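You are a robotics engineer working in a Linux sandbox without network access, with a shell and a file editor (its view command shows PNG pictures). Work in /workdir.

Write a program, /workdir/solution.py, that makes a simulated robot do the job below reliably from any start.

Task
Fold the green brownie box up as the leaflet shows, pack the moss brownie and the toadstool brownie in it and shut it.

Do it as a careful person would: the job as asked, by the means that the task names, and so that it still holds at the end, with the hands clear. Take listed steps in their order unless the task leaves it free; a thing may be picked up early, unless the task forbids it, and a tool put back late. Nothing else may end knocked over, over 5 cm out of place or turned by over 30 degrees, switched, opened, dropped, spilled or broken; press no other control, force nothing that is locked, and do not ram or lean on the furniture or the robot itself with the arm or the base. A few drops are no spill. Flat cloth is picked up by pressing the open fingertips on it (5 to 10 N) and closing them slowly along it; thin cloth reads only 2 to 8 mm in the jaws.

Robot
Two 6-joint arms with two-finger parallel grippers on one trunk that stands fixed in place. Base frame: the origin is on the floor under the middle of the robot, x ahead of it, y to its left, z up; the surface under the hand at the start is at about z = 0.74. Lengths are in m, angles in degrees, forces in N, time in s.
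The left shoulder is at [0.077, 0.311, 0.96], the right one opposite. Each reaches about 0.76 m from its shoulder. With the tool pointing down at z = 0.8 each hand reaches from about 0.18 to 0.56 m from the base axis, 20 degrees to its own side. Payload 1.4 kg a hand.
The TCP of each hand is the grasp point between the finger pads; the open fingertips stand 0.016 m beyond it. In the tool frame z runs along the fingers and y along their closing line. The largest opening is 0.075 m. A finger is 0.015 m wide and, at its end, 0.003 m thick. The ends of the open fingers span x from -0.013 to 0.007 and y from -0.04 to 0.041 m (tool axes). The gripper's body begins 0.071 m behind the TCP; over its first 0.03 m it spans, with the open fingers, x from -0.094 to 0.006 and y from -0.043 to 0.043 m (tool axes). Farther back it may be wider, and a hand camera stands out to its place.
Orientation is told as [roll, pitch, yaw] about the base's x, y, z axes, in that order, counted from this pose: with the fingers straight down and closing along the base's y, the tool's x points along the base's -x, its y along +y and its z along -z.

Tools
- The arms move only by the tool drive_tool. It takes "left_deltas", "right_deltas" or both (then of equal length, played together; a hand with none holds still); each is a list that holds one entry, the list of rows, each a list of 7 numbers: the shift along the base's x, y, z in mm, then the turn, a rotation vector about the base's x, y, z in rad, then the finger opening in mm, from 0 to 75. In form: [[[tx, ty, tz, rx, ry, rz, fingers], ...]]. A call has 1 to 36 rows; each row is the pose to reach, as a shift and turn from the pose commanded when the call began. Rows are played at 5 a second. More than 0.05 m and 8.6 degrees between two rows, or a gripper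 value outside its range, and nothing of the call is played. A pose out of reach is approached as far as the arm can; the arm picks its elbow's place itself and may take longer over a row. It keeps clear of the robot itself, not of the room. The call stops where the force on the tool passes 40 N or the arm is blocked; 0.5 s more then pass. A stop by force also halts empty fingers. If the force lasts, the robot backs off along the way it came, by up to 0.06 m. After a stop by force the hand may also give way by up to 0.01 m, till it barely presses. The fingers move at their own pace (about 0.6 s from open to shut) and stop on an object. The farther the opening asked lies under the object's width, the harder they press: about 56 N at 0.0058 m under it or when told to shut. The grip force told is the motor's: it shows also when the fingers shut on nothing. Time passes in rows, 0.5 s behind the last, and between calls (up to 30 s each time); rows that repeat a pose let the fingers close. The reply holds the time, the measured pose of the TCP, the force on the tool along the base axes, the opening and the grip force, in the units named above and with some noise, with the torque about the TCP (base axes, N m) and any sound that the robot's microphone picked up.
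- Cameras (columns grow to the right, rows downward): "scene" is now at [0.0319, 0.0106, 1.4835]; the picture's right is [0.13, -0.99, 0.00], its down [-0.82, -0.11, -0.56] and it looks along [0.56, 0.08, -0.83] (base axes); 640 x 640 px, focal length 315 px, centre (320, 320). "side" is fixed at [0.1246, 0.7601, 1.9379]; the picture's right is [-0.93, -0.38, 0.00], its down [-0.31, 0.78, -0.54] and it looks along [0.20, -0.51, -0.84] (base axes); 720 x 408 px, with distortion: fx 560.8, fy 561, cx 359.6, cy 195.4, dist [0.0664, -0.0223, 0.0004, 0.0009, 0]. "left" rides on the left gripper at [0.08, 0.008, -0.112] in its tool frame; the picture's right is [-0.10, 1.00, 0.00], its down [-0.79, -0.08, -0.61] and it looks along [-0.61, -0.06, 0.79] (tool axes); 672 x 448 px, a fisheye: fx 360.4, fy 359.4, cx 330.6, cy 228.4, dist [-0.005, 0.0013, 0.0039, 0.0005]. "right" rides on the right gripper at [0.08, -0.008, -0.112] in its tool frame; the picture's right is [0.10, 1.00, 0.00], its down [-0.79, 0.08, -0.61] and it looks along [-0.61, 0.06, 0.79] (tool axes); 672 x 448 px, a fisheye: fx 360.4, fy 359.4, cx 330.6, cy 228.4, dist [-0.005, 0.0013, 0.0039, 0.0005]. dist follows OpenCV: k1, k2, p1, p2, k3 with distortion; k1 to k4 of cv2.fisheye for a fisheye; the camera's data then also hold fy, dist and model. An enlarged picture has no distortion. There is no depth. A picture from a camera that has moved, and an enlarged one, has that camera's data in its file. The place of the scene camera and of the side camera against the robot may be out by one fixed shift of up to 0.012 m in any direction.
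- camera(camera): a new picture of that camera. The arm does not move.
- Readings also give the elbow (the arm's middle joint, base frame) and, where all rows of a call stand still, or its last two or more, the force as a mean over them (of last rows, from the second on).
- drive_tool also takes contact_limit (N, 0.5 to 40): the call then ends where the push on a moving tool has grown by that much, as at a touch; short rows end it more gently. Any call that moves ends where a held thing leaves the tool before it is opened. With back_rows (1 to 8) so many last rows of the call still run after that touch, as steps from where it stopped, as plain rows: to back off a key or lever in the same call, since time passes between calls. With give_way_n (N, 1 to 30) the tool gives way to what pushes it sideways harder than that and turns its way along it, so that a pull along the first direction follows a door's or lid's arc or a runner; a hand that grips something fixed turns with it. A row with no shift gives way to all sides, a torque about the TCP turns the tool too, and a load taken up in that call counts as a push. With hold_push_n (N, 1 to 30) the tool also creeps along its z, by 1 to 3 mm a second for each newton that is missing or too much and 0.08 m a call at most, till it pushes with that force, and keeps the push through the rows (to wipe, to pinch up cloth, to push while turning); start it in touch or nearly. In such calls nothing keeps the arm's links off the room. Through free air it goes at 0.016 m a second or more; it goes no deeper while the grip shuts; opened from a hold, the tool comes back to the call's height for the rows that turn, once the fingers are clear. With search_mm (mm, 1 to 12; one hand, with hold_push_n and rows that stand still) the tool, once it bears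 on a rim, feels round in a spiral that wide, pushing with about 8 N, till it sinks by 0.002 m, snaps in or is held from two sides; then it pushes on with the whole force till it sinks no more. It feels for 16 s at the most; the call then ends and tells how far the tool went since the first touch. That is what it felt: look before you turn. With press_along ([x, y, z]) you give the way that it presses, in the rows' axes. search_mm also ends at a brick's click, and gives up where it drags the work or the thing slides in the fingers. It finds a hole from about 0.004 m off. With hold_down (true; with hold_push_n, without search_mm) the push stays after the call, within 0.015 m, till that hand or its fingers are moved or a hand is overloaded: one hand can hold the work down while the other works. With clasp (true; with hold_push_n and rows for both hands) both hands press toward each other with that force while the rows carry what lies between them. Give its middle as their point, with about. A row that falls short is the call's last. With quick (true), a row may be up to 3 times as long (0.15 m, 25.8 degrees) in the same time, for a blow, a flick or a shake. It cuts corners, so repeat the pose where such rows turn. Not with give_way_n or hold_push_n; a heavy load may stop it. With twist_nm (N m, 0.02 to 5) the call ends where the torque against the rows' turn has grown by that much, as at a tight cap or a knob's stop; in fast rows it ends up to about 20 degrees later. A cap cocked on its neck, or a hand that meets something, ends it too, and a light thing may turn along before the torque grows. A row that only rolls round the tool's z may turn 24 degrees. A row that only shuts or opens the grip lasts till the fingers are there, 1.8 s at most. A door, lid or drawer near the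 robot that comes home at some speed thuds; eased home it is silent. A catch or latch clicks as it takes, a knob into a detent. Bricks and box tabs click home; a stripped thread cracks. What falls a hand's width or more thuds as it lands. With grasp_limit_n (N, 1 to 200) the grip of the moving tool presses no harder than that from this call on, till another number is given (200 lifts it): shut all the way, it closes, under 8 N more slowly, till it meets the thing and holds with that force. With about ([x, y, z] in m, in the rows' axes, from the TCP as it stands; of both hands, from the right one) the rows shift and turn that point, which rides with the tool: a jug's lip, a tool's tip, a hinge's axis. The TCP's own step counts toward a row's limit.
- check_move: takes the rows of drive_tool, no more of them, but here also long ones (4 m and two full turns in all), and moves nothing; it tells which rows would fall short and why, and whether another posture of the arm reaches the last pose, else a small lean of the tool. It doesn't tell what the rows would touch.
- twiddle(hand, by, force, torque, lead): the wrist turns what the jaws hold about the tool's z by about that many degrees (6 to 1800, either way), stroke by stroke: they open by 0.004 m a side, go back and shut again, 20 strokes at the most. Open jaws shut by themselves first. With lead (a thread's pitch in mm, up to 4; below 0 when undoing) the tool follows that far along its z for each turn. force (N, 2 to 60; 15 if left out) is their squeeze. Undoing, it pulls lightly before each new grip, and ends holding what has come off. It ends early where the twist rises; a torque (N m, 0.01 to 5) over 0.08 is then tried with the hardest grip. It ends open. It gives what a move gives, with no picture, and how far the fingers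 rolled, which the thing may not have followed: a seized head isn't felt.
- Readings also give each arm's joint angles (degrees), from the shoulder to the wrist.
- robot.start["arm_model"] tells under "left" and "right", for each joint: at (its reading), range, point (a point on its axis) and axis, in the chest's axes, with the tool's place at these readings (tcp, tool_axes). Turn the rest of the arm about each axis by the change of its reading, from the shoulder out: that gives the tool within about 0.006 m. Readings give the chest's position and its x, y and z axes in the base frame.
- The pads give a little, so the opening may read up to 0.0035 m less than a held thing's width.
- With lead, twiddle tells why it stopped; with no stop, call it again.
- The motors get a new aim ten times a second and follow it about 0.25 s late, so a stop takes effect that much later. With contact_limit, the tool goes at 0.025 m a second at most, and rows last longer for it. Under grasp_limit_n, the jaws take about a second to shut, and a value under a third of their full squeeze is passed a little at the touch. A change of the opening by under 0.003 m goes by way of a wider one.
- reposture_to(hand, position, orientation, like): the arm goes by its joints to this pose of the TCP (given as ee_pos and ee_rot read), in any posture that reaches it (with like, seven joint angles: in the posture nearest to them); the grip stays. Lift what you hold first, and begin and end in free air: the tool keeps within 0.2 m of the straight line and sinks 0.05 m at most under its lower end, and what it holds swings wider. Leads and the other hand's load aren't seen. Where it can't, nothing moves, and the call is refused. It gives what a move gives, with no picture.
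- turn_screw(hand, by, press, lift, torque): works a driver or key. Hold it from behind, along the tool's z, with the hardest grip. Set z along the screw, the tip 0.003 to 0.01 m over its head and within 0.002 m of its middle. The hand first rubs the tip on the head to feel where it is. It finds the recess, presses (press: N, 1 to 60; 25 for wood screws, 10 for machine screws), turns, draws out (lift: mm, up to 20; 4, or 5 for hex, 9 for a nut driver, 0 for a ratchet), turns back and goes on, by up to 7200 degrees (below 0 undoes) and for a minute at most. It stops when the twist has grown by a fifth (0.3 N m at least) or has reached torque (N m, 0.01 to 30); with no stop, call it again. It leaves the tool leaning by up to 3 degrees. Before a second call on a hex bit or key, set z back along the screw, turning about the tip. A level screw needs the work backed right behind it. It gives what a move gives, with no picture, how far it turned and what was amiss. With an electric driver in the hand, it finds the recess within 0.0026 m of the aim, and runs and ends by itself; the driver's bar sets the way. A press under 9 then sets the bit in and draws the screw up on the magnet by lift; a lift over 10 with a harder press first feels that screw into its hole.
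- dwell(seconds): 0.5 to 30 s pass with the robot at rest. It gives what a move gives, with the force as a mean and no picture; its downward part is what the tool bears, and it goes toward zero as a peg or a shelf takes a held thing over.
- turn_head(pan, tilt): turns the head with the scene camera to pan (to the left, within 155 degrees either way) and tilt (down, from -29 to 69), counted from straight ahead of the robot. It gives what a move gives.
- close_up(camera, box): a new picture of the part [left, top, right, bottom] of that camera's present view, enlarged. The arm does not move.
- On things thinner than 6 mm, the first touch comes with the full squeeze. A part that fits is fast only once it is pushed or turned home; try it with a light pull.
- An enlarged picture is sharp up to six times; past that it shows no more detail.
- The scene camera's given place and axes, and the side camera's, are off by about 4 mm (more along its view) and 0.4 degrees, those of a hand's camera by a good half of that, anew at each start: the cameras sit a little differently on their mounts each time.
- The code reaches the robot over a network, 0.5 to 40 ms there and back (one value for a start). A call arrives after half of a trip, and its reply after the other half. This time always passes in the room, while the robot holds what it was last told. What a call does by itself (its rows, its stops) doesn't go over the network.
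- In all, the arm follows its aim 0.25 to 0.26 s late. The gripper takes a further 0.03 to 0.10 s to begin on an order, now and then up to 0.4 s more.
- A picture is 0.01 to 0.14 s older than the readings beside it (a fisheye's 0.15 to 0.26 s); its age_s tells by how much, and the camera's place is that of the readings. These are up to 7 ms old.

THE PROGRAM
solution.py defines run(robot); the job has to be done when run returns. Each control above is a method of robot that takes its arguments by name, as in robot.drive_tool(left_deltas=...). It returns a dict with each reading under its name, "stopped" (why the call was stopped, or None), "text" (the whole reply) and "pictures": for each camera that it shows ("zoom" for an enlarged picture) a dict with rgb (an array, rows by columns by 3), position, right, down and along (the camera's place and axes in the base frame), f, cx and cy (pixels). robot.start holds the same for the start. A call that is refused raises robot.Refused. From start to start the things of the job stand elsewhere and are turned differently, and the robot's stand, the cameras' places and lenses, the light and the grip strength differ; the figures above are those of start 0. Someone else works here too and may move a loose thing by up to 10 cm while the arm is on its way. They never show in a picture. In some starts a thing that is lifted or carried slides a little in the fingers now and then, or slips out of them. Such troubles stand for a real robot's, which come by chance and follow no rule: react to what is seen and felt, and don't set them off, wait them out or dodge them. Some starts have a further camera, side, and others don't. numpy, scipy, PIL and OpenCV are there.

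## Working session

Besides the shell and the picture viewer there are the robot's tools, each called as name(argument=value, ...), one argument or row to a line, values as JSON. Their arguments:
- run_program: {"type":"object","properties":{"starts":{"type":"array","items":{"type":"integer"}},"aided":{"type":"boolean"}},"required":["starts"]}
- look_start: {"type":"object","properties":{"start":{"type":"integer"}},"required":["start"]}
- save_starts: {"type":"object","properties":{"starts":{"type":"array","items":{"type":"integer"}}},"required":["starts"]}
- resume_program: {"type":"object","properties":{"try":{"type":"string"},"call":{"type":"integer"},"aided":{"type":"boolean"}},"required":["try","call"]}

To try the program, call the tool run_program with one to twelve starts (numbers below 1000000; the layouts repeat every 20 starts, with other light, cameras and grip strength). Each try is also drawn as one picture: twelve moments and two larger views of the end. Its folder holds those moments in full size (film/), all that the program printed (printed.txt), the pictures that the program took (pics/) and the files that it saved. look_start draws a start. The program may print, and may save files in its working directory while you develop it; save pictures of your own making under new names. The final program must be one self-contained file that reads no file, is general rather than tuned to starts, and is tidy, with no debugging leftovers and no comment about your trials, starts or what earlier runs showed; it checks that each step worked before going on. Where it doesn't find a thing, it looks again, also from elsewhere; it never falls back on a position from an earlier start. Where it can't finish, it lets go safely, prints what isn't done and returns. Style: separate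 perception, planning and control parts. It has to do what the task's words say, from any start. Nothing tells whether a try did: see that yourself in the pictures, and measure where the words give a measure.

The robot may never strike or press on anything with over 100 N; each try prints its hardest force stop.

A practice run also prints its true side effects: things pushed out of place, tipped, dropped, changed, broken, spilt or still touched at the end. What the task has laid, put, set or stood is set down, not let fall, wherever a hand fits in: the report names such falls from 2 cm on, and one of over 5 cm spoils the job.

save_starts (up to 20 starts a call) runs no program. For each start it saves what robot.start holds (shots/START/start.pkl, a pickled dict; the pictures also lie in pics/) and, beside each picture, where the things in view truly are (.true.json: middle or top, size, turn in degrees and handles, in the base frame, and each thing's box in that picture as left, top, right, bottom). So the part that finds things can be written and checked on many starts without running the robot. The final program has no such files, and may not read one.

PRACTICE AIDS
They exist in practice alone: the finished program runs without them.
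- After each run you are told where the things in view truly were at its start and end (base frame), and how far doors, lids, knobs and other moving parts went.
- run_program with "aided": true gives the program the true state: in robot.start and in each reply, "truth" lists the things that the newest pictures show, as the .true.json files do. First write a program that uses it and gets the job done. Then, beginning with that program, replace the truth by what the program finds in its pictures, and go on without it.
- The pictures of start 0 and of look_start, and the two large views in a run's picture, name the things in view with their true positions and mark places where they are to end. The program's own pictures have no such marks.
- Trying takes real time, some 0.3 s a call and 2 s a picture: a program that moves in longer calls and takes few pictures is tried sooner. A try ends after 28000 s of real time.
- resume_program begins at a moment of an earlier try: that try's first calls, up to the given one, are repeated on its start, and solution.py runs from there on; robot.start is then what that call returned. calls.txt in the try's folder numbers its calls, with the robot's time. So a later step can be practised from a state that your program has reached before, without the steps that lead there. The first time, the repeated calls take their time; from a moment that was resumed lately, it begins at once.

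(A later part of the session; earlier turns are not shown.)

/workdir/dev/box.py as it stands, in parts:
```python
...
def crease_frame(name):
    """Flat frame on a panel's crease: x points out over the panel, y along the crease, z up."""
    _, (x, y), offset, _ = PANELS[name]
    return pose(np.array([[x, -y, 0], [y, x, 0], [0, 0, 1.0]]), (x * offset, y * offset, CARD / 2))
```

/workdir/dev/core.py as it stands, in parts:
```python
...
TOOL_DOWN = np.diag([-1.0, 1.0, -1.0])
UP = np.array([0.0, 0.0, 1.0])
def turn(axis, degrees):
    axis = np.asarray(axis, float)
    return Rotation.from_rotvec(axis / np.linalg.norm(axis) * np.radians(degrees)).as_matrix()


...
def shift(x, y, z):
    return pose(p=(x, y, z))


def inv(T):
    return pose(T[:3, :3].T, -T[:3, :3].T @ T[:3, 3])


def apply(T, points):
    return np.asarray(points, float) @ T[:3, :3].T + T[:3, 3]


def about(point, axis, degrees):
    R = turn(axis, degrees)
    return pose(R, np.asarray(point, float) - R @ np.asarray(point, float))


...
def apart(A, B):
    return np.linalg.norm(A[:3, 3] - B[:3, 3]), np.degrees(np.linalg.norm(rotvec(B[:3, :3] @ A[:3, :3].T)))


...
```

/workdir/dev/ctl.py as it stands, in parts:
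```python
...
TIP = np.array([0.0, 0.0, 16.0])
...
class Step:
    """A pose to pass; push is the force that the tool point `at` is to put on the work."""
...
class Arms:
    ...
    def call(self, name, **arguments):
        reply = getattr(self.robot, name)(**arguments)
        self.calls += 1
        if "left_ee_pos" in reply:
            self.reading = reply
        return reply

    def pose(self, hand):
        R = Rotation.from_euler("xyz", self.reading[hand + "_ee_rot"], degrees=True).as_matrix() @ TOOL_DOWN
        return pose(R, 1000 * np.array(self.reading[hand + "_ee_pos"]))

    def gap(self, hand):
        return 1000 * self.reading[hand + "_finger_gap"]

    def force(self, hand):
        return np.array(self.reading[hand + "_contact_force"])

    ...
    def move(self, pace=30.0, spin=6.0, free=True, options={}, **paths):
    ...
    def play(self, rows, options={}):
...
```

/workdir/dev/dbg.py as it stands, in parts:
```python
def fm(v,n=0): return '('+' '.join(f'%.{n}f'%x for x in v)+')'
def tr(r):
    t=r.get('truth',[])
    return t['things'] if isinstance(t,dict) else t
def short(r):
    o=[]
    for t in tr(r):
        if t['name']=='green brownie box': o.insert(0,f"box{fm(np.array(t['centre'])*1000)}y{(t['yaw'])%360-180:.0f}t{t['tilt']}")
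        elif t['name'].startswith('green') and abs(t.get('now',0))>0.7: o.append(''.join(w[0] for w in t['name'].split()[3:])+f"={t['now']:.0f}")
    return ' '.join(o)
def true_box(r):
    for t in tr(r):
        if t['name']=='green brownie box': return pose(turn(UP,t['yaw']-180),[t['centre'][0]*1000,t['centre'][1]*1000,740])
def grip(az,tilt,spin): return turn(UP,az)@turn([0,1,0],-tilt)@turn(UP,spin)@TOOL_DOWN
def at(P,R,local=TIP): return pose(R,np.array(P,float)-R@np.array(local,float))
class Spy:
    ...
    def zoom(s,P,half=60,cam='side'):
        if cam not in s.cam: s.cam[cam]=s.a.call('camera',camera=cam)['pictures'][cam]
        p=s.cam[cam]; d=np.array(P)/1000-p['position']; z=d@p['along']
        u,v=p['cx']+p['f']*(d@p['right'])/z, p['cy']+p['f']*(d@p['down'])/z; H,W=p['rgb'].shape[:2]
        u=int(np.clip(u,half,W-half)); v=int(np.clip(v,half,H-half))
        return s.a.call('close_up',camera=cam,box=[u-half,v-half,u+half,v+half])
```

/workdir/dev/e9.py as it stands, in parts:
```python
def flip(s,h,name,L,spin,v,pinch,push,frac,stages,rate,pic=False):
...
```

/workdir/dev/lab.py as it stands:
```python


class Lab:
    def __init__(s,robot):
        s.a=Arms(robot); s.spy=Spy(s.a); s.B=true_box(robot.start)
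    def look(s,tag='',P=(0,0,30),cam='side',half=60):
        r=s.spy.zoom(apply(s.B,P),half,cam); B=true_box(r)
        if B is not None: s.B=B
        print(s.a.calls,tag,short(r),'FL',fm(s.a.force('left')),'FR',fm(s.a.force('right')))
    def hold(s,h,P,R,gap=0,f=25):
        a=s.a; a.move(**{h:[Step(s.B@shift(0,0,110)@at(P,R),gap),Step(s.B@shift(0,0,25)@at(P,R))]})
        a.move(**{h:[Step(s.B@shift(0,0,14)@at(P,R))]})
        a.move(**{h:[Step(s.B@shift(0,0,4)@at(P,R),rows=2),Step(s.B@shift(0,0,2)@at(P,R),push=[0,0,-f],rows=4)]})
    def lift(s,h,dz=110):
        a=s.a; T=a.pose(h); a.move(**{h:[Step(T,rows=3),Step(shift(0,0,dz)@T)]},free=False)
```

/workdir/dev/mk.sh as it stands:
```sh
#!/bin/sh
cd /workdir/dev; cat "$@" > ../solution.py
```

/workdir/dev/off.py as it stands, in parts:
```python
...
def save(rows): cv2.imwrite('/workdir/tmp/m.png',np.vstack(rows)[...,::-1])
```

run_program(
  starts=[2],
  aided=true,
)

```text
start 2: the program crashed; ended at 10 s after 6 calls; force stops 0; side effects: none; picture: runs/017_start2/film.png
truly, at the start (base frame, m): green brownie box middle [0.368, -0.106, 0.741], turned -179.0 degrees; moss brownie middle [0.259, 0.208, 0.758], turned -93.0 degrees; green brownie box inside top [0.368, -0.108, 0.743], turned -179.0 degrees; toadstool brownie middle [0.379, 0.202, 0.758], turned -93.0 degrees; green brownie box right side middle [0.265, -0.109, 0.741], turned to -0.0 degrees (shut 90.0, open 0.0); green brownie box front wall middle [0.366, -0.003, 0.741], turned to -0.0 degrees (shut 90.0, open 0.0); green brownie box right front ear middle [0.263, -0.011, 0.741], turned to -0.0 degrees (shut 90.0, open 0.0); green brownie box wall top middle [0.366, 0.032, 0.741], turned to -0.0 degrees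 (shut 90.0, open 0.0); green brownie box inner wall middle [0.365, 0.066, 0.741], turned to -0.0 degrees (shut 90.0, open 0.0); green brownie box right back ear middle [0.267, -0.206, 0.741], turned to 0.0 degrees (shut 90.0, open 0.0); green brownie box back wall middle [0.371, -0.21, 0.741], turned to -0.0 degrees (shut 90.0, open 0.0); green brownie box left side middle [0.472, -0.104, 0.741], turned to -0.0 degrees (shut 90.0, open 0.0); green brownie box left front ear middle [0.469, -0.007, 0.741], turned to -0.0 degrees (shut 90.0, open 0.0); marble brownie board middle [0.319, 0.205, 0.744], turned -93.0 degrees; green brownie box left back ear middle [0.473, -0.202, 0.741], turned to 0.0 degrees (shut 90.0, open 0.0); green brownie box lid middle [0.373, -0.308, 0.741], turned to -0.0 degrees (shut 90.0, open 0.0)
truly, at the end (base frame, m): green brownie box middle [0.368, -0.106, 0.741], turned -179.0 degrees; moss brownie middle [0.259, 0.208, 0.758], turned -93.0 degrees; green brownie box inside top [0.368, -0.108, 0.743], turned -179.0 degrees; toadstool brownie middle [0.379, 0.202, 0.758], turned -93.0 degrees; green brownie box left side middle [0.472, -0.104, 0.741], turned to -0.0 degrees (shut 90.0, open 0.0); green brownie box left back ear middle [0.473, -0.202, 0.741], turned to 0.0 degrees (shut 90.0, open 0.0); green brownie box left front ear middle [0.469, -0.007, 0.741], turned to -0.0 degrees (shut 90.0, open 0.0); green brownie box back wall middle [0.371, -0.21, 0.741], turned to -0.0 degrees (shut 90.0, open 0.0); green brownie box front wall middle [0.366, -0.003, 0.741], turned to -0.0 degrees (shut 90.0, open 0.0); green brownie box left lid wing middle [0.463, -0.309, 0.741], turned to 0.0 degrees (shut 90.0, open 0.0); green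 brownie box wall top middle [0.366, 0.032, 0.741], turned to -0.0 degrees (shut 90.0, open 0.0); green brownie box right side middle [0.265, -0.109, 0.741], turned to -0.0 degrees (shut 90.0, open 0.0); green brownie box lid middle [0.373, -0.308, 0.741], turned to -0.0 degrees (shut 90.0, open 0.0); green brownie box right back ear middle [0.267, -0.206, 0.741], turned to 0.0 degrees (shut 90.0, open 0.0); cottage fence middle [0.358, 0.375, 0.771], turned -90.0 degrees; green brownie box inner wall middle [0.365, 0.066, 0.741], turned to -0.0 degrees (shut 90.0, open 0.0)
truly, parts that move: green brownie box right side turns from 90 (shut) to 0 (open) degrees: -0 at the start, -0 to -0 on the way, -0 at the end; green brownie box front wall turns from 90 (shut) to 0 (open) degrees: -0 at the start, -0 to -0 on the way, -0 at the end; green brownie box right front ear turns from 90 (shut) to 0 (open) degrees: -0 at the start, -0 to -0 on the way, -0 at the end; green brownie box wall top turns from 90 (shut) to 0 (open) degrees: -0 at the start, -0 to -0 on the way, -0 at the end; green brownie box inner wall turns from 90 (shut) to 0 (open) degrees: -0 at the start, -0 to -0 on the way, -0 at the end; green brownie box right back ear turns from 90 (shut) to 0 (open) degrees: 0 at the start, 0 to 0 on the way, 0 at the end; green brownie box back wall turns from 90 (shut) to 0 (open) degrees: -0 at the start, -0 to -0 on the way, -0 at the end; green brownie box left side turns from 90 (shut) to 0 (open) degrees: -0 at the start, -0 to -0 on the way, -0 at the end
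Traceback (most recent call last):
  File "solution.py", line 323, in run
    flip(s,h,'far side',63,90,-25,18,26,0.4,(6,12,18,24,30,36),6,True)
    ~~~~^^^^^^^^^^^^^^^^^^^^^^^^^^^^^^^^^^^^^^^^^^^^^^^^^^^^^^^^^^^^^^
  File "solution.py", line 309, in flip
    A=a.aim[h]; a.play({h:[(about(apply(A,TIP),ax,0.6)@A,g)]})
                ~~~~~~^^^^^^^^^^^^^^^^^^^^^^^^^^^^^^^^^^^^^^^^
  File "solution.py", line 252, in play
    raise Blocked(cut)
<run_path>.Blocked: stopped in row 1 (right hand): the arm was blocked (hand on something outside); the commanded pose is now the measured one
```

```bash
cd /workdir; cat > dev/e10.py <<'E'
def run(robot):
    s=Lab(robot); a=s.a
    a.move(left=[Step(at([300,300,950],grip(0,0,0)))])
    for h,P,R in (('right',[125,-25,3],grip(0,0,90)),('right',[-50,-100,3],grip(0,0,90)),('left',[-25,25,3],grip(-60,40,-90))):
        s.hold(h,P,R,0,8); T=a.pose(h); o=[]
        try:
            for f in range(12,40,3):
                a.move(**{h:[Step(T,push=[0,0,-f],rows=2)]}); d,g=apart(a.aim[h],a.pose(h)); o.append(f'{f}:{a.force(h)[2]:.0f}N {d:.0f}mm {g:.0f}d')
                a.play({h:[(shift(0,0,-.3)@a.aim[h],0)]})
        except Blocked as e: o.append(str(e)[30:70])
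        print(h,o)
        a.move(**{h:[Step(T,rows=3)]},free=False)
        for n,rows in ((20,10),(28,10)):
            r=a.call('drive_tool',**{h+'_deltas':[[[0]*7]*rows]},hold_push_n=n,press_along=[0,0,-1],hold_down=True); print(n,fm(a.force(h)),fm(a.pose(h)[:3,3]-T[:3,3]),r['stopped'],[ (k,r[k]) for k in r if k not in robot.start and k!='text'])
        a.call('dwell',seconds=3); print(fm(a.force(h)))
        r=a.call('drive_tool',**{h+'_deltas':[[[0,0,1,0,0,0,0]]*2]}); print('after',fm(a.force(h)),r['stopped'])
        r=a.call('drive_tool',**{h+'_deltas':[[[0,0,40*k,0,0,0,0] for k in (1,2,3)]]}); print('up',fm(a.pose(h)[:3,3]-T[:3,3]))
        a.aim[h]=a.pose(h); a.push[h]=np.zeros(3)
        if P[0]==-50: a.move(right=[Step(at([300,-380,950],grip(0,0,0)))])
E
dev/mk.sh core.py box.py ctl.py dbg.py lab.py e10.py
```

```text
(no output)
```

run_program(
  starts=[2],
  aided=true,
)

```text
start 2: the program crashed; ended at 93 s after 74 calls; force stops 0; side effects: bake box is still touched; picture: runs/018_start2/film.png
truly, at the start (base frame, m): green brownie box middle [0.368, -0.106, 0.741], turned -179.0 degrees; moss brownie middle [0.259, 0.208, 0.758], turned -93.0 degrees; green brownie box inside top [0.368, -0.108, 0.743], turned -179.0 degrees; toadstool brownie middle [0.379, 0.202, 0.758], turned -93.0 degrees; green brownie box right side middle [0.265, -0.109, 0.741], turned to -0.0 degrees (shut 90.0, open 0.0); green brownie box front wall middle [0.366, -0.003, 0.741], turned to -0.0 degrees (shut 90.0, open 0.0); green brownie box right front ear middle [0.263, -0.011, 0.741], turned to -0.0 degrees (shut 90.0, open 0.0); green brownie box wall top middle [0.366, 0.032, 0.741], turned to -0.0 degrees (shut 90.0, open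 0.0); green brownie box inner wall middle [0.365, 0.066, 0.741], turned to -0.0 degrees (shut 90.0, open 0.0); green brownie box right back ear middle [0.267, -0.206, 0.741], turned to 0.0 degrees (shut 90.0, open 0.0); green brownie box back wall middle [0.371, -0.21, 0.741], turned to -0.0 degrees (shut 90.0, open 0.0); green brownie box left side middle [0.472, -0.104, 0.741], turned to -0.0 degrees (shut 90.0, open 0.0); green brownie box left front ear middle [0.469, -0.007, 0.741], turned to -0.0 degrees (shut 90.0, open 0.0); marble brownie board middle [0.319, 0.205, 0.744], turned -93.0 degrees; green brownie box left back ear middle [0.473, -0.202, 0.741], turned to 0.0 degrees (shut 90.0, open 0.0); green brownie box lid middle [0.373, -0.308, 0.741], turned to -0.0 degrees (shut 90.0, open 0.0)
truly, at the end (base frame, m): green brownie box middle [0.37, -0.109, 0.741], turned -179.0 degrees; moss brownie middle [0.259, 0.208, 0.758], turned -93.0 degrees; green brownie box inside top [0.37, -0.111, 0.743], turned -179.0 degrees; toadstool brownie middle [0.379, 0.202, 0.758], turned -93.0 degrees; green brownie box front wall middle [0.368, -0.006, 0.742], turned to 0.0 degrees (shut 90.0, open 0.0); green brownie box right side middle [0.267, -0.111, 0.742], turned to 0.1 degrees (shut 90.0, open 0.0); green brownie box right front ear middle [0.265, -0.013, 0.742], turned to 0.0 degrees (shut 90.0, open 0.0); green brownie box wall top middle [0.367, 0.029, 0.742], turned to -0.0 degrees (shut 90.0, open 0.0); green brownie box inner wall middle [0.366, 0.064, 0.742], turned to -0.0 degrees (shut 90.0, open 0.0); green brownie box left side middle [0.473, -0.107, 0.742], turned to 0.0 degrees (shut 90.0, open 0.0); green brownie box back wall middle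 [0.372, -0.212, 0.742], turned to 0.0 degrees (shut 90.0, open 0.0); green brownie box left front ear middle [0.471, -0.009, 0.742], turned to 0.2 degrees (shut 90.0, open 0.0); green brownie box right back ear middle [0.269, -0.209, 0.742], turned to 0.1 degrees (shut 90.0, open 0.0); green brownie box left back ear middle [0.475, -0.204, 0.742], turned to 0.6 degrees (shut 90.0, open 0.0); green brownie box right lid wing middle [0.284, -0.316, 0.742], turned to 0.1 degrees (shut 90.0, open 0.0); green brownie box lid flap middle [0.376, -0.403, 0.741], turned to -0.0 degrees (shut 90.0, open 0.0)
truly, parts that move: green brownie box right side turns from 90 (shut) to 0 (open) degrees: -0 at the start, -0 to 0.1 on the way, 0.1 at the end; green brownie box front wall turns from 90 (shut) to 0 (open) degrees: -0 at the start, -0 to -0 on the way, 0 at the end; green brownie box right front ear turns from 90 (shut) to 0 (open) degrees: -0 at the start, -0 to -0 on the way, 0 at the end; green brownie box wall top turns from 90 (shut) to 0 (open) degrees: -0 at the start, -0 to -0 on the way, -0 at the end; green brownie box inner wall turns from 90 (shut) to 0 (open) degrees: -0 at the start, -0 to -0 on the way, -0 at the end; green brownie box right back ear turns from 90 (shut) to 0 (open) degrees: 0 at the start, 0 to 0.1 on the way, 0.1 at the end; green brownie box back wall turns from 90 (shut) to 0 (open) degrees: -0 at the start, -0 to -0 on the way, 0 at the end; green brownie box left side turns from 90 (shut) to 0 (open) degrees: -0 at the start, -0.1 to -0 on the way, 0 at the end
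right ['12:13N 50mm 6d', '15:16N 62mm 8d', '18:18N 69mm 9d', '21:22N 86mm 11d', '24:22N 87mm 11d', '27:28N 102mm 12d', '30:29N 109mm 14d', '33:30N 111mm 14d', ' the arm was blocked (hand on something ']
20 (-8 -2 19) (1 -0 -1) None [('left_mean force', [-0.18, -0.24, 0.26]), ('right_mean force', [-1.41, 0.95, 11.69]), ('right_still pressing with', 20), ("right joints allow a turn about the tool's z of", [190.0, -50.0]), ('stops so far', 1)]
28 (-12 -2 27) (0 1 -2) None [('left_mean force', [-0.17, -0.25, 0.02]), ('right_mean force', [-10.68, -2.06, 24.69]), ('right_still pressing with', 28), ("right joints allow a turn about the tool's z of", [190.0, -50.0]), ('stops so far', 1)]
(-12 -2 28)
after (-10 -1 27) None
up (-10 -7 27)
right ['12:-0N 21mm 3d', '15:2N 22mm 2d', '18:3N 27mm 3d', '21:6N 35mm 5d', '24:10N 37mm 5d', '27:11N 40mm 6d', '30:17N 47mm 7d', '33:25N 63mm 10d', '36:19N 57mm 9d', '39:27N 69mm 11d']
20 (-5 0 23) (7 3 -1) None [('left_mean force', [-0.06, -0.17, 0.05]), ('right_mean force', [-1.73, -0.15, 12.5]), ('right_still pressing with', 20), ("right joints allow a turn about the tool's z of", [190.0, -50.0]), ('stops so far', 1)]
28 (-7 1 30) (7 4 -2) None [('left_mean force', [-0.1, -0.07, 0.04]), ('right_mean force', [-6.72, 0.66, 28.51]), ('right_still pressing with', 28), ("right joints allow a turn about the tool's z of", [190.0, -50.0]), ('stops so far', 1)]
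(-8 0 29)
after (-7 1 28) None
up (13 6 88)
left ['12:8N 77mm 13d', '15:9N 76mm 14d', '18:12N 94mm 17d', '21:17N 113mm 20d', '24:19N 130mm 23d', '27:22N 147mm 27d', 'ched as far as the arm can: row 1 (row 1']
Traceback (most recent call last):
  File "solution.py", line 310, in run
    a.move(**{h:[Step(T,rows=3)]},free=False)
    ~~~~~~^^^^^^^^^^^^^^^^^^^^^^^^^^^^^^^^^^^
  File "solution.py", line 226, in move
    reply = self.play({h: rows for h, (rows, _) in planned.items()}, options)
  File "solution.py", line 252, in play
    raise Blocked(cut)
<run_path>.Blocked: stopped in row 3 (left hand): the arm was blocked; the commanded pose is now the measured one
```

```bash
cd /workdir
python3 - <<'E'
s=open('dev/e9.py').read()
s=s[:s.index("    flip(s,h,'far side'")]+'''    for args in (('far side',63,90,-25,16,20,0.4,(6,12,18,24,30,36),6,True),('far wing',54.5,90,-219,16,20,0.4,(36,),6),('near wing',54.5,-90,219,22,26,0.4,(30,),6),
        ('near side',63,-90,25,12,20,0.4,(30,),6),('flap',53.5,90,0,10,15,0.4,(36,),6),('inner wall',60.7,-90,0,16,20,0.7,(36,),6)):
        try: flip(s,h,*args)
        except Blocked as e: print(e); s.lift(h,60)
'''
open('dev/e9.py','w').write(s)
E
dev/mk.sh core.py box.py ctl.py dbg.py lab.py e9.py
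```

```text
(no output)
```

run_program(
  starts=[2],
  aided=true,
)

```text
start 2: the program crashed; ended at 121 s after 102 calls; force stops 0; side effects: none; picture: runs/019_start2/film.png
truly, at the start (base frame, m): green brownie box middle [0.368, -0.106, 0.741], turned -179.0 degrees; moss brownie middle [0.259, 0.208, 0.758], turned -93.0 degrees; green brownie box inside top [0.368, -0.108, 0.743], turned -179.0 degrees; toadstool brownie middle [0.379, 0.202, 0.758], turned -93.0 degrees; green brownie box right side middle [0.265, -0.109, 0.741], turned to -0.0 degrees (shut 90.0, open 0.0); green brownie box front wall middle [0.366, -0.003, 0.741], turned to -0.0 degrees (shut 90.0, open 0.0); green brownie box right front ear middle [0.263, -0.011, 0.741], turned to -0.0 degrees (shut 90.0, open 0.0); green brownie box wall top middle [0.366, 0.032, 0.741], turned to -0.0 degrees (shut 90.0, open 0.0); green brownie box inner wall middle [0.365, 0.066, 0.741], turned to -0.0 degrees (shut 90.0, open 0.0); green brownie box right back ear middle [0.267, -0.206, 0.741], turned to 0.0 degrees (shut 90.0, open 0.0); green brownie box back wall middle [0.371, -0.21, 0.741], turned to -0.0 degrees (shut 90.0, open 0.0); green brownie box left side middle [0.472, -0.104, 0.741], turned to -0.0 degrees (shut 90.0, open 0.0); green brownie box left front ear middle [0.469, -0.007, 0.741], turned to -0.0 degrees (shut 90.0, open 0.0); marble brownie board middle [0.319, 0.205, 0.744], turned -93.0 degrees; green brownie box left back ear middle [0.473, -0.202, 0.741], turned to 0.0 degrees (shut 90.0, open 0.0); green brownie box lid middle [0.373, -0.308, 0.741], turned to -0.0 degrees (shut 90.0, open 0.0)
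truly, at the end (base frame, m): green brownie box middle [0.364, -0.105, 0.742], turned -180.0 degrees; moss brownie middle [0.259, 0.208, 0.758], turned -93.0 degrees; green brownie box inside top [0.364, -0.106, 0.743], turned -180.0 degrees; toadstool brownie middle [0.379, 0.202, 0.758], turned -93.0 degrees; green brownie box inner wall middle [0.363, 0.068, 0.742], turned to -0.0 degrees (shut 90.0, open 0.0); green brownie box wall top middle [0.364, 0.034, 0.742], turned to -0.1 degrees (shut 90.0, open 0.0); green brownie box front wall middle [0.364, -0.001, 0.742], turned to 0.0 degrees (shut 90.0, open 0.0); green brownie box right front ear middle [0.261, -0.008, 0.746], turned to 0.0 degrees (shut 90.0, open 0.0); green brownie box left front ear middle [0.467, -0.006, 0.744], turned to -0.0 degrees (shut 90.0, open 0.0); marble brownie board middle [0.319, 0.205, 0.744], turned -93.0 degrees; cottage fence middle [0.358, 0.375, 0.771], turned -90.0 degrees; forked fir half middle [0.408, 0.358, 0.788], turned -90.0 degrees; green brownie box right side middle [0.261, -0.105, 0.746], turned to 7.4 degrees (shut 90.0, open 0.0); green brownie box left side middle [0.467, -0.104, 0.744], turned to 3.9 degrees (shut 90.0, open 0.0); wafer ridge roll middle [0.248, 0.42, 0.76], turned 0.0 degrees; pointed fir half middle [0.458, 0.358, 0.792], turned -90.0 degrees
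truly, parts that move: green brownie box right side turns from 90 (shut) to 0 (open) degrees: -0 at the start, -0 to 7.4 on the way, 7.4 at the end; green brownie box front wall turns from 90 (shut) to 0 (open) degrees: -0 at the start, -0 to 0.2 on the way, 0 at the end; green brownie box right front ear turns from 90 (shut) to 0 (open) degrees: -0 at the start, -0 to -0 on the way, 0 at the end; green brownie box wall top turns from 90 (shut) to 0 (open) degrees: -0 at the start, -0.1 to -0 on the way, -0.1 at the end; green brownie box inner wall turns from 90 (shut) to 0 (open) degrees: -0 at the start, -0 to -0 on the way, -0 at the end; green brownie box right back ear turns from 90 (shut) to 0 (open) degrees: 0 at the start, 0 to 0.1 on the way, 0.1 at the end; green brownie box back wall turns from 90 (shut) to 0 (open) degrees: -0 at the start, -0.1 to 0.2 on the way, -0 at the end; green brownie box left side turns from 90 (shut) to 0 (open) degrees: -0 at the start, -0 to 13.7 on the way, 3.9 at the end
0 23)  rlw=32 llw=10
65 flipped box(367 -106 742)y0t0 rlw=10 llw=10 FL (-1 -0 2) FR (-1 -0 -1)
near side level (0.87 0.81 0.79 0.79 0.74 0.68 0.55 -0.13) 9 F (-5 2 23) tilt -0.7
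gap 64.19999999999999 13.8 M -0.54
 roll 30 gap 54.9 0.1 (-1 1 19)  rs=7 rlw=10 ls=4
83 flipped box(364 -106 741)y0t0 rs=7 rlw=10 ls=4 FL (-0 -1 -0) FR (-0 -1 -2)
flap level (0.65 0.63 0.49 0.55 0.54 0.63 0.26 0.09) 8 F (3 -4 18) tilt -2.8
gap 62.1 11.2 M -0.34
 roll 33 gap 44.4 0.0 (-1 -2 15)  lf=13 rlw=10 llw=10
100 flipped box(364 -105 742)y0t0 lf=13 llw=10 rlw=10 FL (-1 0 -0) FR (-2 -1 -2)
right hand out of reach, approached as far as the arm can: row 16 (row 16: joint 4 at its end (1 is at the shoulder); short by 0.01 m and 0.0 degrees)
Traceback (most recent call last):
  File "solution.py", line 325, in run
    try: flip(s,h,*args)
         ~~~~^^^^^^^^^^^
  File "solution.py", line 302, in flip
    a.move(**{h:[Step(F@at([L+5,0,100],R,tout),g),Step(F@at([L+5,0,25],R,tout))]},options=dict(grasp_limit_n=pinch))
    ~~~~~~^^^^^^^^^^^^^^^^^^^^^^^^^^^^^^^^^^^^^^^^^^^^^^^^^^^^^^^^^^^^^^^^^^^^^^^^^^^^^^^^^^^^^^^^^^^^^^^^^^^^^^^^^^
  File "solution.py", line 226, in move
    reply = self.play({h: rows for h, (rows, _) in planned.items()}, options)
  File "solution.py", line 252, in play
    raise Blocked(cut)
<run_path>.Blocked: right hand out of reach, approached as far as the arm can: row 16 (row 16: joint 4 at its end (1 is at the shoulder); short by 0.01 m and 0.0 degrees)

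During handling of the above exception, another exception occurred:

Traceback (most recent call last):
  File "solution.py", line 326, in run
    except Blocked as e: print(e); s.lift(h,60)
                                   ~~~~~~^^^^^^
  File "solution.py", line 298, in lift
    a=s.a; T=a.pose(h); a.move(**{h:[Step(T,rows=3),Step(shift(0,0,dz)@T)]},free=False)
                        ~~~~~~^^^^^^^^^^^^^^^^^^^^^^^^^^^^^^^^^^^^^^^^^^^^^^^^^^^^^^^^^
  File "solution.py", line 226, in move
    reply = self.play({h: rows for h, (rows, _) in planned.items()}, options)
  File "solution.py", line 252, in play
    raise Blocked(cut)
<run_path>.Blocked: right hand out of reach, approached as far as the arm can: row 4 (row 4: joint 4 at its end (1 is at the shoulder); short by 0.019 m and 1.0 degrees)
```

```bash
cd /workdir; head -22 runs/019_start2/printed.txt; python3 - <<'E'
import glob,numpy as np
from PIL import Image
fs=sorted(glob.glob('/workdir/runs/019_start2/pics/*right.png'))[1:]
M=Image.new('RGB',(4*400,2*300))
for k,f in enumerate(fs): M.paste(Image.open(f).crop((170,130,490,370)).resize((400,300),Image.LANCZOS),(k%4*400,k//4*300))
M.save('/workdir/tmp/m.png')
E
```

```text
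far side level (1.05 0.94 1.03 1.02 0.72 -0.97) 6 F (9 5 25) tilt -4.3
gap 72.6 13.8 M -0.61
 roll 2 gap 72.3 12.9 (5 1 19)  ls=7
 roll 7 gap 72.0 10.6 (5 1 20)  ls=14
 roll 14 gap 58.2 0.1 (-2 -1 15)  ls=4
 roll 19 gap 52.8 0.1 (1 0 18)  ls=4
 roll 25 gap 52.5 0.0 (1 -0 18)  ls=4
 roll 31 gap 52.5 0.0 (2 0 16)  ls=4
34 flipped box(369 -106 741)y1t0 ls=4 FL (0 -1 2) FR (0 -2 -1)
far wing level (1.04 1.01 1.01 0.36 -0.71) 5 F (7 -1 25) tilt -4.7
gap 65.4 14.4 M -0.86
 roll 33 gap 44.1 0.0 (1 -2 12)  llw=10 ls=4
48 flipped box(369 -106 742)y1t0 llw=10 ls=4 FL (-1 -1 1) FR (-1 -2 -2)
near wing level (0.99 0.87 0.76 0.83 0.80 0.73 0.77 0.12) 8 F (-2 1 27) tilt 0.1
gap 57.6 17.7 M -0.57
 roll 32 gap 51.6 12.4 (1 0 23)  rlw=32 llw=10
65 flipped box(367 -106 742)y0t0 rlw=10 llw=10 FL (-1 -0 2) FR (-1 -0 -1)
near side level (0.87 0.81 0.79 0.79 0.74 0.68 0.55 -0.13) 9 F (-5 2 23) tilt -0.7
gap 64.19999999999999 13.8 M -0.54
 roll 30 gap 54.9 0.1 (-1 1 19)  rs=7 rlw=10 ls=4
83 flipped box(364 -106 741)y0t0 rs=7 rlw=10 ls=4 FL (-0 -1 -0) FR (-0 -1 -2)
flap level (0.65 0.63 0.49 0.55 0.54 0.63 0.26 0.09) 8 F (3 -4 18) tilt -2.8
```

View /workdir/tmp/m.png

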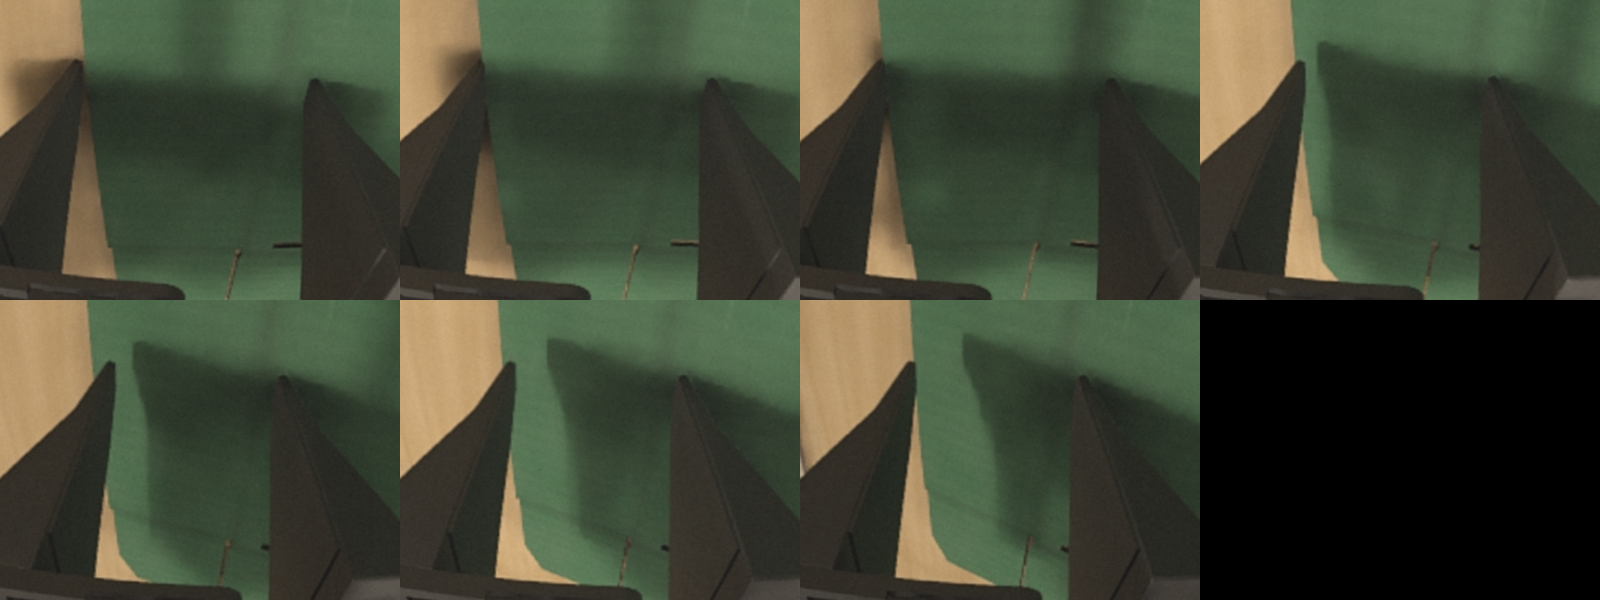

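```bash
cd /workdir
cat > dev/lab.py <<'E'


class Lab:
    def __init__(s,robot):
        s.a=Arms(robot); s.spy=Spy(s.a); s.B=true_box(robot.start); s.ang={}
        if s.B is None or 'pictures' not in robot.start or len(robot.start['pictures'])<2:
            s.B=pose(p=(370,-170,740)); s.look('resume')
    def look(s,tag='',P=(0,0,30),cam='side',half=70):
        r=s.spy.zoom(apply(s.B,P),half,cam); B=true_box(r)
        if B is not None: s.B=B
        for t in tr(r):
            if 'now' in t and t['name'].startswith('green'): s.ang[t['name'][18:].replace('left','far').replace('right','near').replace('lid w','w').replace('lid f','f')]=t['now']
        print(s.a.calls,tag,short(r),'L',fm(s.a.force('left')),'R',fm(s.a.force('right')))
    def go(s,h,T,gap=None,z=130):
        a=s.a; A=a.pose(h); lo=lambda X: shift(0,0,max(0,740+z-apply(X,TIP)[2]))@X
        a.move(**{h:[Step(lo(A)),Step(lo(T),gap),Step(T)]})
    def park(s,h):
        s.go(h,at([300,300 if h=='left' else -400,900],grip(0,0,0)))
    def hold(s,h,P,R,gap=0,f=18):
        a=s.a; s.go(h,s.B@shift(0,0,25)@at(P,R),gap)
        a.move(**{h:[Step(s.B@shift(0,0,16)@at(P,R))]})
        a.move(**{h:[Step(s.B@shift(0,0,-8)@at(P,R),rows=4)]},free=False)
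        a.move(**{h:[Step(a.pose(h),push=[0,0,-f],rows=8)]})
    def lift(s,h,dz=110):
        a=s.a; T=a.pose(h); a.move(**{h:[Step(T,rows=4),Step(shift(0,0,dz)@T)]},free=False)
    def drag(s,h,G,P=(0,-30,0),R=None):
        a=s.a; s.hold(h,P,grip(0,0,0) if R is None else R,75,12); T2=G@inv(s.B)@a.pose(h); d=T2[:3,3]-a.pose(h)[:3,3]; d[2]=0
        a.move(**{h:[Step(a.pose(h),push=[0,0,-12]+6*d/np.linalg.norm(d)),Step(T2,push=[0,0,-12]+6*d/np.linalg.norm(d))]},pace=12); s.lift(h,40); s.look('dragged')
    def flip(s,h,name,L,spin,v,pinch=20,push=20,roll=33):
        a=s.a; F=s.B@crease_frame(name)@shift(0,v,-1.5); ax=-F[:3,1]
        R=turn([0,1,0],5)@turn(UP,spin)@TOOL_DOWN; k=np.sign(R[0,1]); g=min(75,L+16); tout=[0,k*g/2,16]
        s.go(h,F@at([L+5,0,25],R,tout),g,100)
        for z in (14,8): a.move(**{h:[Step(F@at([L+5,0,z],R,tout))]})
        a.move(**{h:[Step(F@at([L+5,0,3],R,tout)),Step(F@at([L+5,0,2],R,tout),push=[0,0,-push],at=tout,rows=6)]})
        ms=[]
        for i in range(30):
            M=(np.array(a.reading[h+'_moment'])-np.cross(a.pose(h)[:3,2]*.016,a.force(h)))@ax; ms.append(M)
            if M<max(ms)-0.4*a.force(h)[2]*g/1000: break
            A=a.aim[h]; a.play({h:[(about(apply(A,TIP),ax,0.6)@A,g)]})
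        a.play({h:[(a.aim[h],L-12)]},dict(grasp_limit_n=pinch)); print(name,'level',fm(ms[-4:],2),len(ms),'gap %.1f'%a.gap(h),a.reading[h+'_grip_force'])
        T=a.pose(h); tin=[0,-k*a.gap(h)/2,16]; piv=apply(T,tin)
        a.move(**{h:[Step(about(piv,ax,d)@T,push=[0,0,-push],at=tin) for d in np.linspace(0,roll,7)[1:]]},spin=8); g=a.gap(h)
        a.play({h:[(a.aim[h],75)]*3}); s.lift(h,50); s.look('flipped %.1f'%g,apply(inv(s.B),F[:3,3]))
E
cat > dev/e8.py <<'E'
def run(robot):
    s=Lab(robot); a=s.a; h='right'
    s.park('left'); s.drag(h,pose(p=(370,-150,740)))
    s.flip(h,'far side',63,90,-25)
    s.hold('left',[-25,25,3],grip(-60,35,-90)); s.look('held')
    F=s.B@crease_frame('far side')@shift(0,-25,0)
    R=turn([0,1,0],10)@turn([1,0,0],20)@turn(UP,90)@TOOL_DOWN; k=np.sign(R[0,1])
    def arc(d,r=48,f=0):
        g=float(np.interp(d,[30,90],[75,30])); c,n=np.cos(np.radians(d)),np.sin(np.radians(d))
        return Step(F@at([r*c,0,r*n+1],R,[0,k*g/2,16]),g,push=f*F[:3,:3]@[-n,0,c])
    a.move(right=[Step(shift(0,0,40)@arc(0,75).T,75),Step(shift(0,0,12)@arc(0,75).T)])
    a.move(right=[arc(2,72)]); s.look('beside')
    a.move(pace=6,right=[arc(4,45)],free=False); s.look('under')
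    last=5
    for top,wait in ((30,0),(60,0),(90,0),(120,0),(145,0),(160,0),(175,0),(175,20)):
        a.move(pace=8,right=[arc(d,f=5) for d in np.linspace(last,top,8)],free=False); s.look(top)
        if wait: a.call('dwell',seconds=wait); s.look('waited')
        last=max(top*.6-35,5)
        a.move(pace=8,right=[arc(d) for d in np.linspace(top,last,8)],free=False); s.look('back')
    a.call('dwell',seconds=30); s.look('wait')
    a.call('dwell',seconds=30); s.look('wait')
E
dev/mk.sh core.py box.py ctl.py dbg.py lab.py e8.py
```

```text
(no output)
```

run_program(
  starts=[2],
  aided=true,
)

```text
start 2: the program crashed; ended at 41 s after 23 calls; force stops 0; side effects: none; picture: runs/020_start2/film.png
truly, at the start (base frame, m): green brownie box middle [0.368, -0.106, 0.741], turned -179.0 degrees; moss brownie middle [0.259, 0.208, 0.758], turned -93.0 degrees; green brownie box inside top [0.368, -0.108, 0.743], turned -179.0 degrees; toadstool brownie middle [0.379, 0.202, 0.758], turned -93.0 degrees; green brownie box right side middle [0.265, -0.109, 0.741], turned to -0.0 degrees (shut 90.0, open 0.0); green brownie box front wall middle [0.366, -0.003, 0.741], turned to -0.0 degrees (shut 90.0, open 0.0); green brownie box right front ear middle [0.263, -0.011, 0.741], turned to -0.0 degrees (shut 90.0, open 0.0); green brownie box wall top middle [0.366, 0.032, 0.741], turned to -0.0 degrees (shut 90.0, open 0.0); green brownie box inner wall middle [0.365, 0.066, 0.741], turned to -0.0 degrees (shut 90.0, open 0.0); green brownie box right back ear middle [0.267, -0.206, 0.741], turned to 0.0 degrees (shut 90.0, open 0.0); green brownie box back wall middle [0.371, -0.21, 0.741], turned to -0.0 degrees (shut 90.0, open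 0.0); green brownie box left side middle [0.472, -0.104, 0.741], turned to -0.0 degrees (shut 90.0, open 0.0); green brownie box left front ear middle [0.469, -0.007, 0.741], turned to -0.0 degrees (shut 90.0, open 0.0); marble brownie board middle [0.319, 0.205, 0.744], turned -93.0 degrees; green brownie box left back ear middle [0.473, -0.202, 0.741], turned to 0.0 degrees (shut 90.0, open 0.0); green brownie box lid middle [0.373, -0.308, 0.741], turned to -0.0 degrees (shut 90.0, open 0.0)
truly, at the end (base frame, m): green brownie box middle [0.37, -0.139, 0.741], turned 180.0 degrees; moss brownie middle [0.259, 0.208, 0.758], turned -93.0 degrees; green brownie box inside top [0.37, -0.14, 0.743], turned 180.0 degrees; toadstool brownie middle [0.379, 0.202, 0.758], turned -93.0 degrees; green brownie box left side middle [0.473, -0.139, 0.747], turned to 10.3 degrees (shut 90.0, open 0.0); green brownie box left back ear middle [0.472, -0.237, 0.747], turned to 0.1 degrees (shut 90.0, open 0.0); green brownie box front wall middle [0.371, -0.035, 0.742], turned to 0.2 degrees (shut 90.0, open 0.0); green brownie box left front ear middle [0.473, -0.042, 0.747], turned to 0.0 degrees (shut 90.0, open 0.0); green brownie box back wall middle [0.369, -0.242, 0.742], turned to 0.1 degrees (shut 90.0, open 0.0); green brownie box right front ear middle [0.268, -0.04, 0.742], turned to 0.2 degrees (shut 90.0, open 0.0); green brownie box wall top middle [0.371, -0.001, 0.742], turned to 0.0 degrees (shut 90.0, open 0.0); green brownie box right side middle [0.267, -0.138, 0.742], turned to 0.2 degrees (shut 90.0, open 0.0); green brownie box inner wall middle [0.371, 0.034, 0.742], turned to 0.0 degrees (shut 90.0, open 0.0); green brownie box left lid wing middle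 [0.459, -0.344, 0.742], turned to 0.1 degrees (shut 90.0, open 0.0); green brownie box lid middle [0.369, -0.34, 0.742], turned to -0.1 degrees (shut 90.0, open 0.0); green brownie box right back ear middle [0.266, -0.236, 0.742], turned to 0.2 degrees (shut 90.0, open 0.0)
truly, parts that move: green brownie box right side turns from 90 (shut) to 0 (open) degrees: -0 at the start, -0 to 0.2 on the way, 0.2 at the end; green brownie box front wall turns from 90 (shut) to 0 (open) degrees: -0 at the start, -0 to 0.2 on the way, 0.2 at the end; green brownie box right front ear turns from 90 (shut) to 0 (open) degrees: -0 at the start, -0 to 0.2 on the way, 0.2 at the end; green brownie box wall top turns from 90 (shut) to 0 (open) degrees: -0 at the start, -0 to -0 on the way, 0 at the end; green brownie box inner wall turns from 90 (shut) to 0 (open) degrees: -0 at the start, -0 to -0 on the way, 0 at the end; green brownie box right back ear turns from 90 (shut) to 0 (open) degrees: 0 at the start, 0 to 0.2 on the way, 0.2 at the end; green brownie box back wall turns from 90 (shut) to 0 (open) degrees: -0 at the start, -0 to 0.1 on the way, 0.1 at the end; green brownie box left side turns from 90 (shut) to 0 (open) degrees: -0 at the start, -0 to 10.3 on the way, 10.3 at the end
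9 dragged box(370 -140 741)y0t0 L (-0 -2 3) R (-1 -1 -3)
far side level (0.97 0.94 0.95 -0.42) 5 gap 71.7 15.8
22 flipped 50.7 box(370 -139 741)y0t0 ls=10 L (1 -1 1) R (-0 -1 -2)
Traceback (most recent call last):
  File "solution.py", line 331, in run
    s.hold('left',[-25,25,3],grip(-60,35,-90)); s.look('held')
    ~~~~~~^^^^^^^^^^^^^^^^^^^^^^^^^^^^^^^^^^^^
  File "solution.py", line 303, in hold
    a=s.a; s.go(h,s.B@shift(0,0,25)@at(P,R),gap)
           ~~~~^^^^^^^^^^^^^^^^^^^^^^^^^^^^^^^^^
  File "solution.py", line 299, in go
    a.move(**{h:[Step(lo(A)),Step(lo(T),gap),Step(T)]})
    ~~~~~~^^^^^^^^^^^^^^^^^^^^^^^^^^^^^^^^^^^^^^^^^^^^^
  File "solution.py", line 226, in move
    reply = self.play({h: rows for h, (rows, _) in planned.items()}, options)
  File "solution.py", line 252, in play
    raise Blocked(cut)
<run_path>.Blocked: left hand out of reach, approached as far as the arm can: row 26 (row 26: the arm would meet the other arm; short by 0.016 m and 6.0 degrees)
```

```bash
cd /workdir; python3 - <<'E'
s=open('dev/e8.py').read()
s=s.replace("""    s.park('left'); s.drag(h,pose(p=(370,-150,740)))
    s.flip(h,'far side',63,90,-25)
    s.hold('left',[-25,25,3],grip(-60,35,-90)); s.look('held')
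""","").replace("""    a.move(right=[Step(shift(0,0,40)@arc(0,75).T,75),Step(shift(0,0,12)@arc(0,75).T)])
""","""    a.move(right=[Step(shift(0,0,40)@arc(0,75).T,75),Step(shift(0,0,12)@arc(0,75).T)])
    s.hold('left',[-25,25,3],grip(-60,35,-90)); s.look('held')
""")
open('dev/e8.py','w').write(s)
s=open('dev/lab.py').read()
s=s.replace("if s.B is None or 'pictures' not in robot.start or len(robot.start['pictures'])<2:","if len(robot.start.get('pictures',{}))<3:")
s=s.replace("s.a=Arms(robot); s.spy","""print(list(robot.start)[:40]) if 'left_ee_pos' not in robot.start else 0
        s.a=Arms(robot); s.spy""")
open('dev/lab.py','w').write(s)
E
dev/mk.sh core.py box.py ctl.py dbg.py lab.py e8.py; tail -4 runs/020_start2/calls.txt
```

```text
20 32.5 s drive_tool
21 34.3 s drive_tool
22 34.3 s close_up
23 40.6 s drive_tool
```

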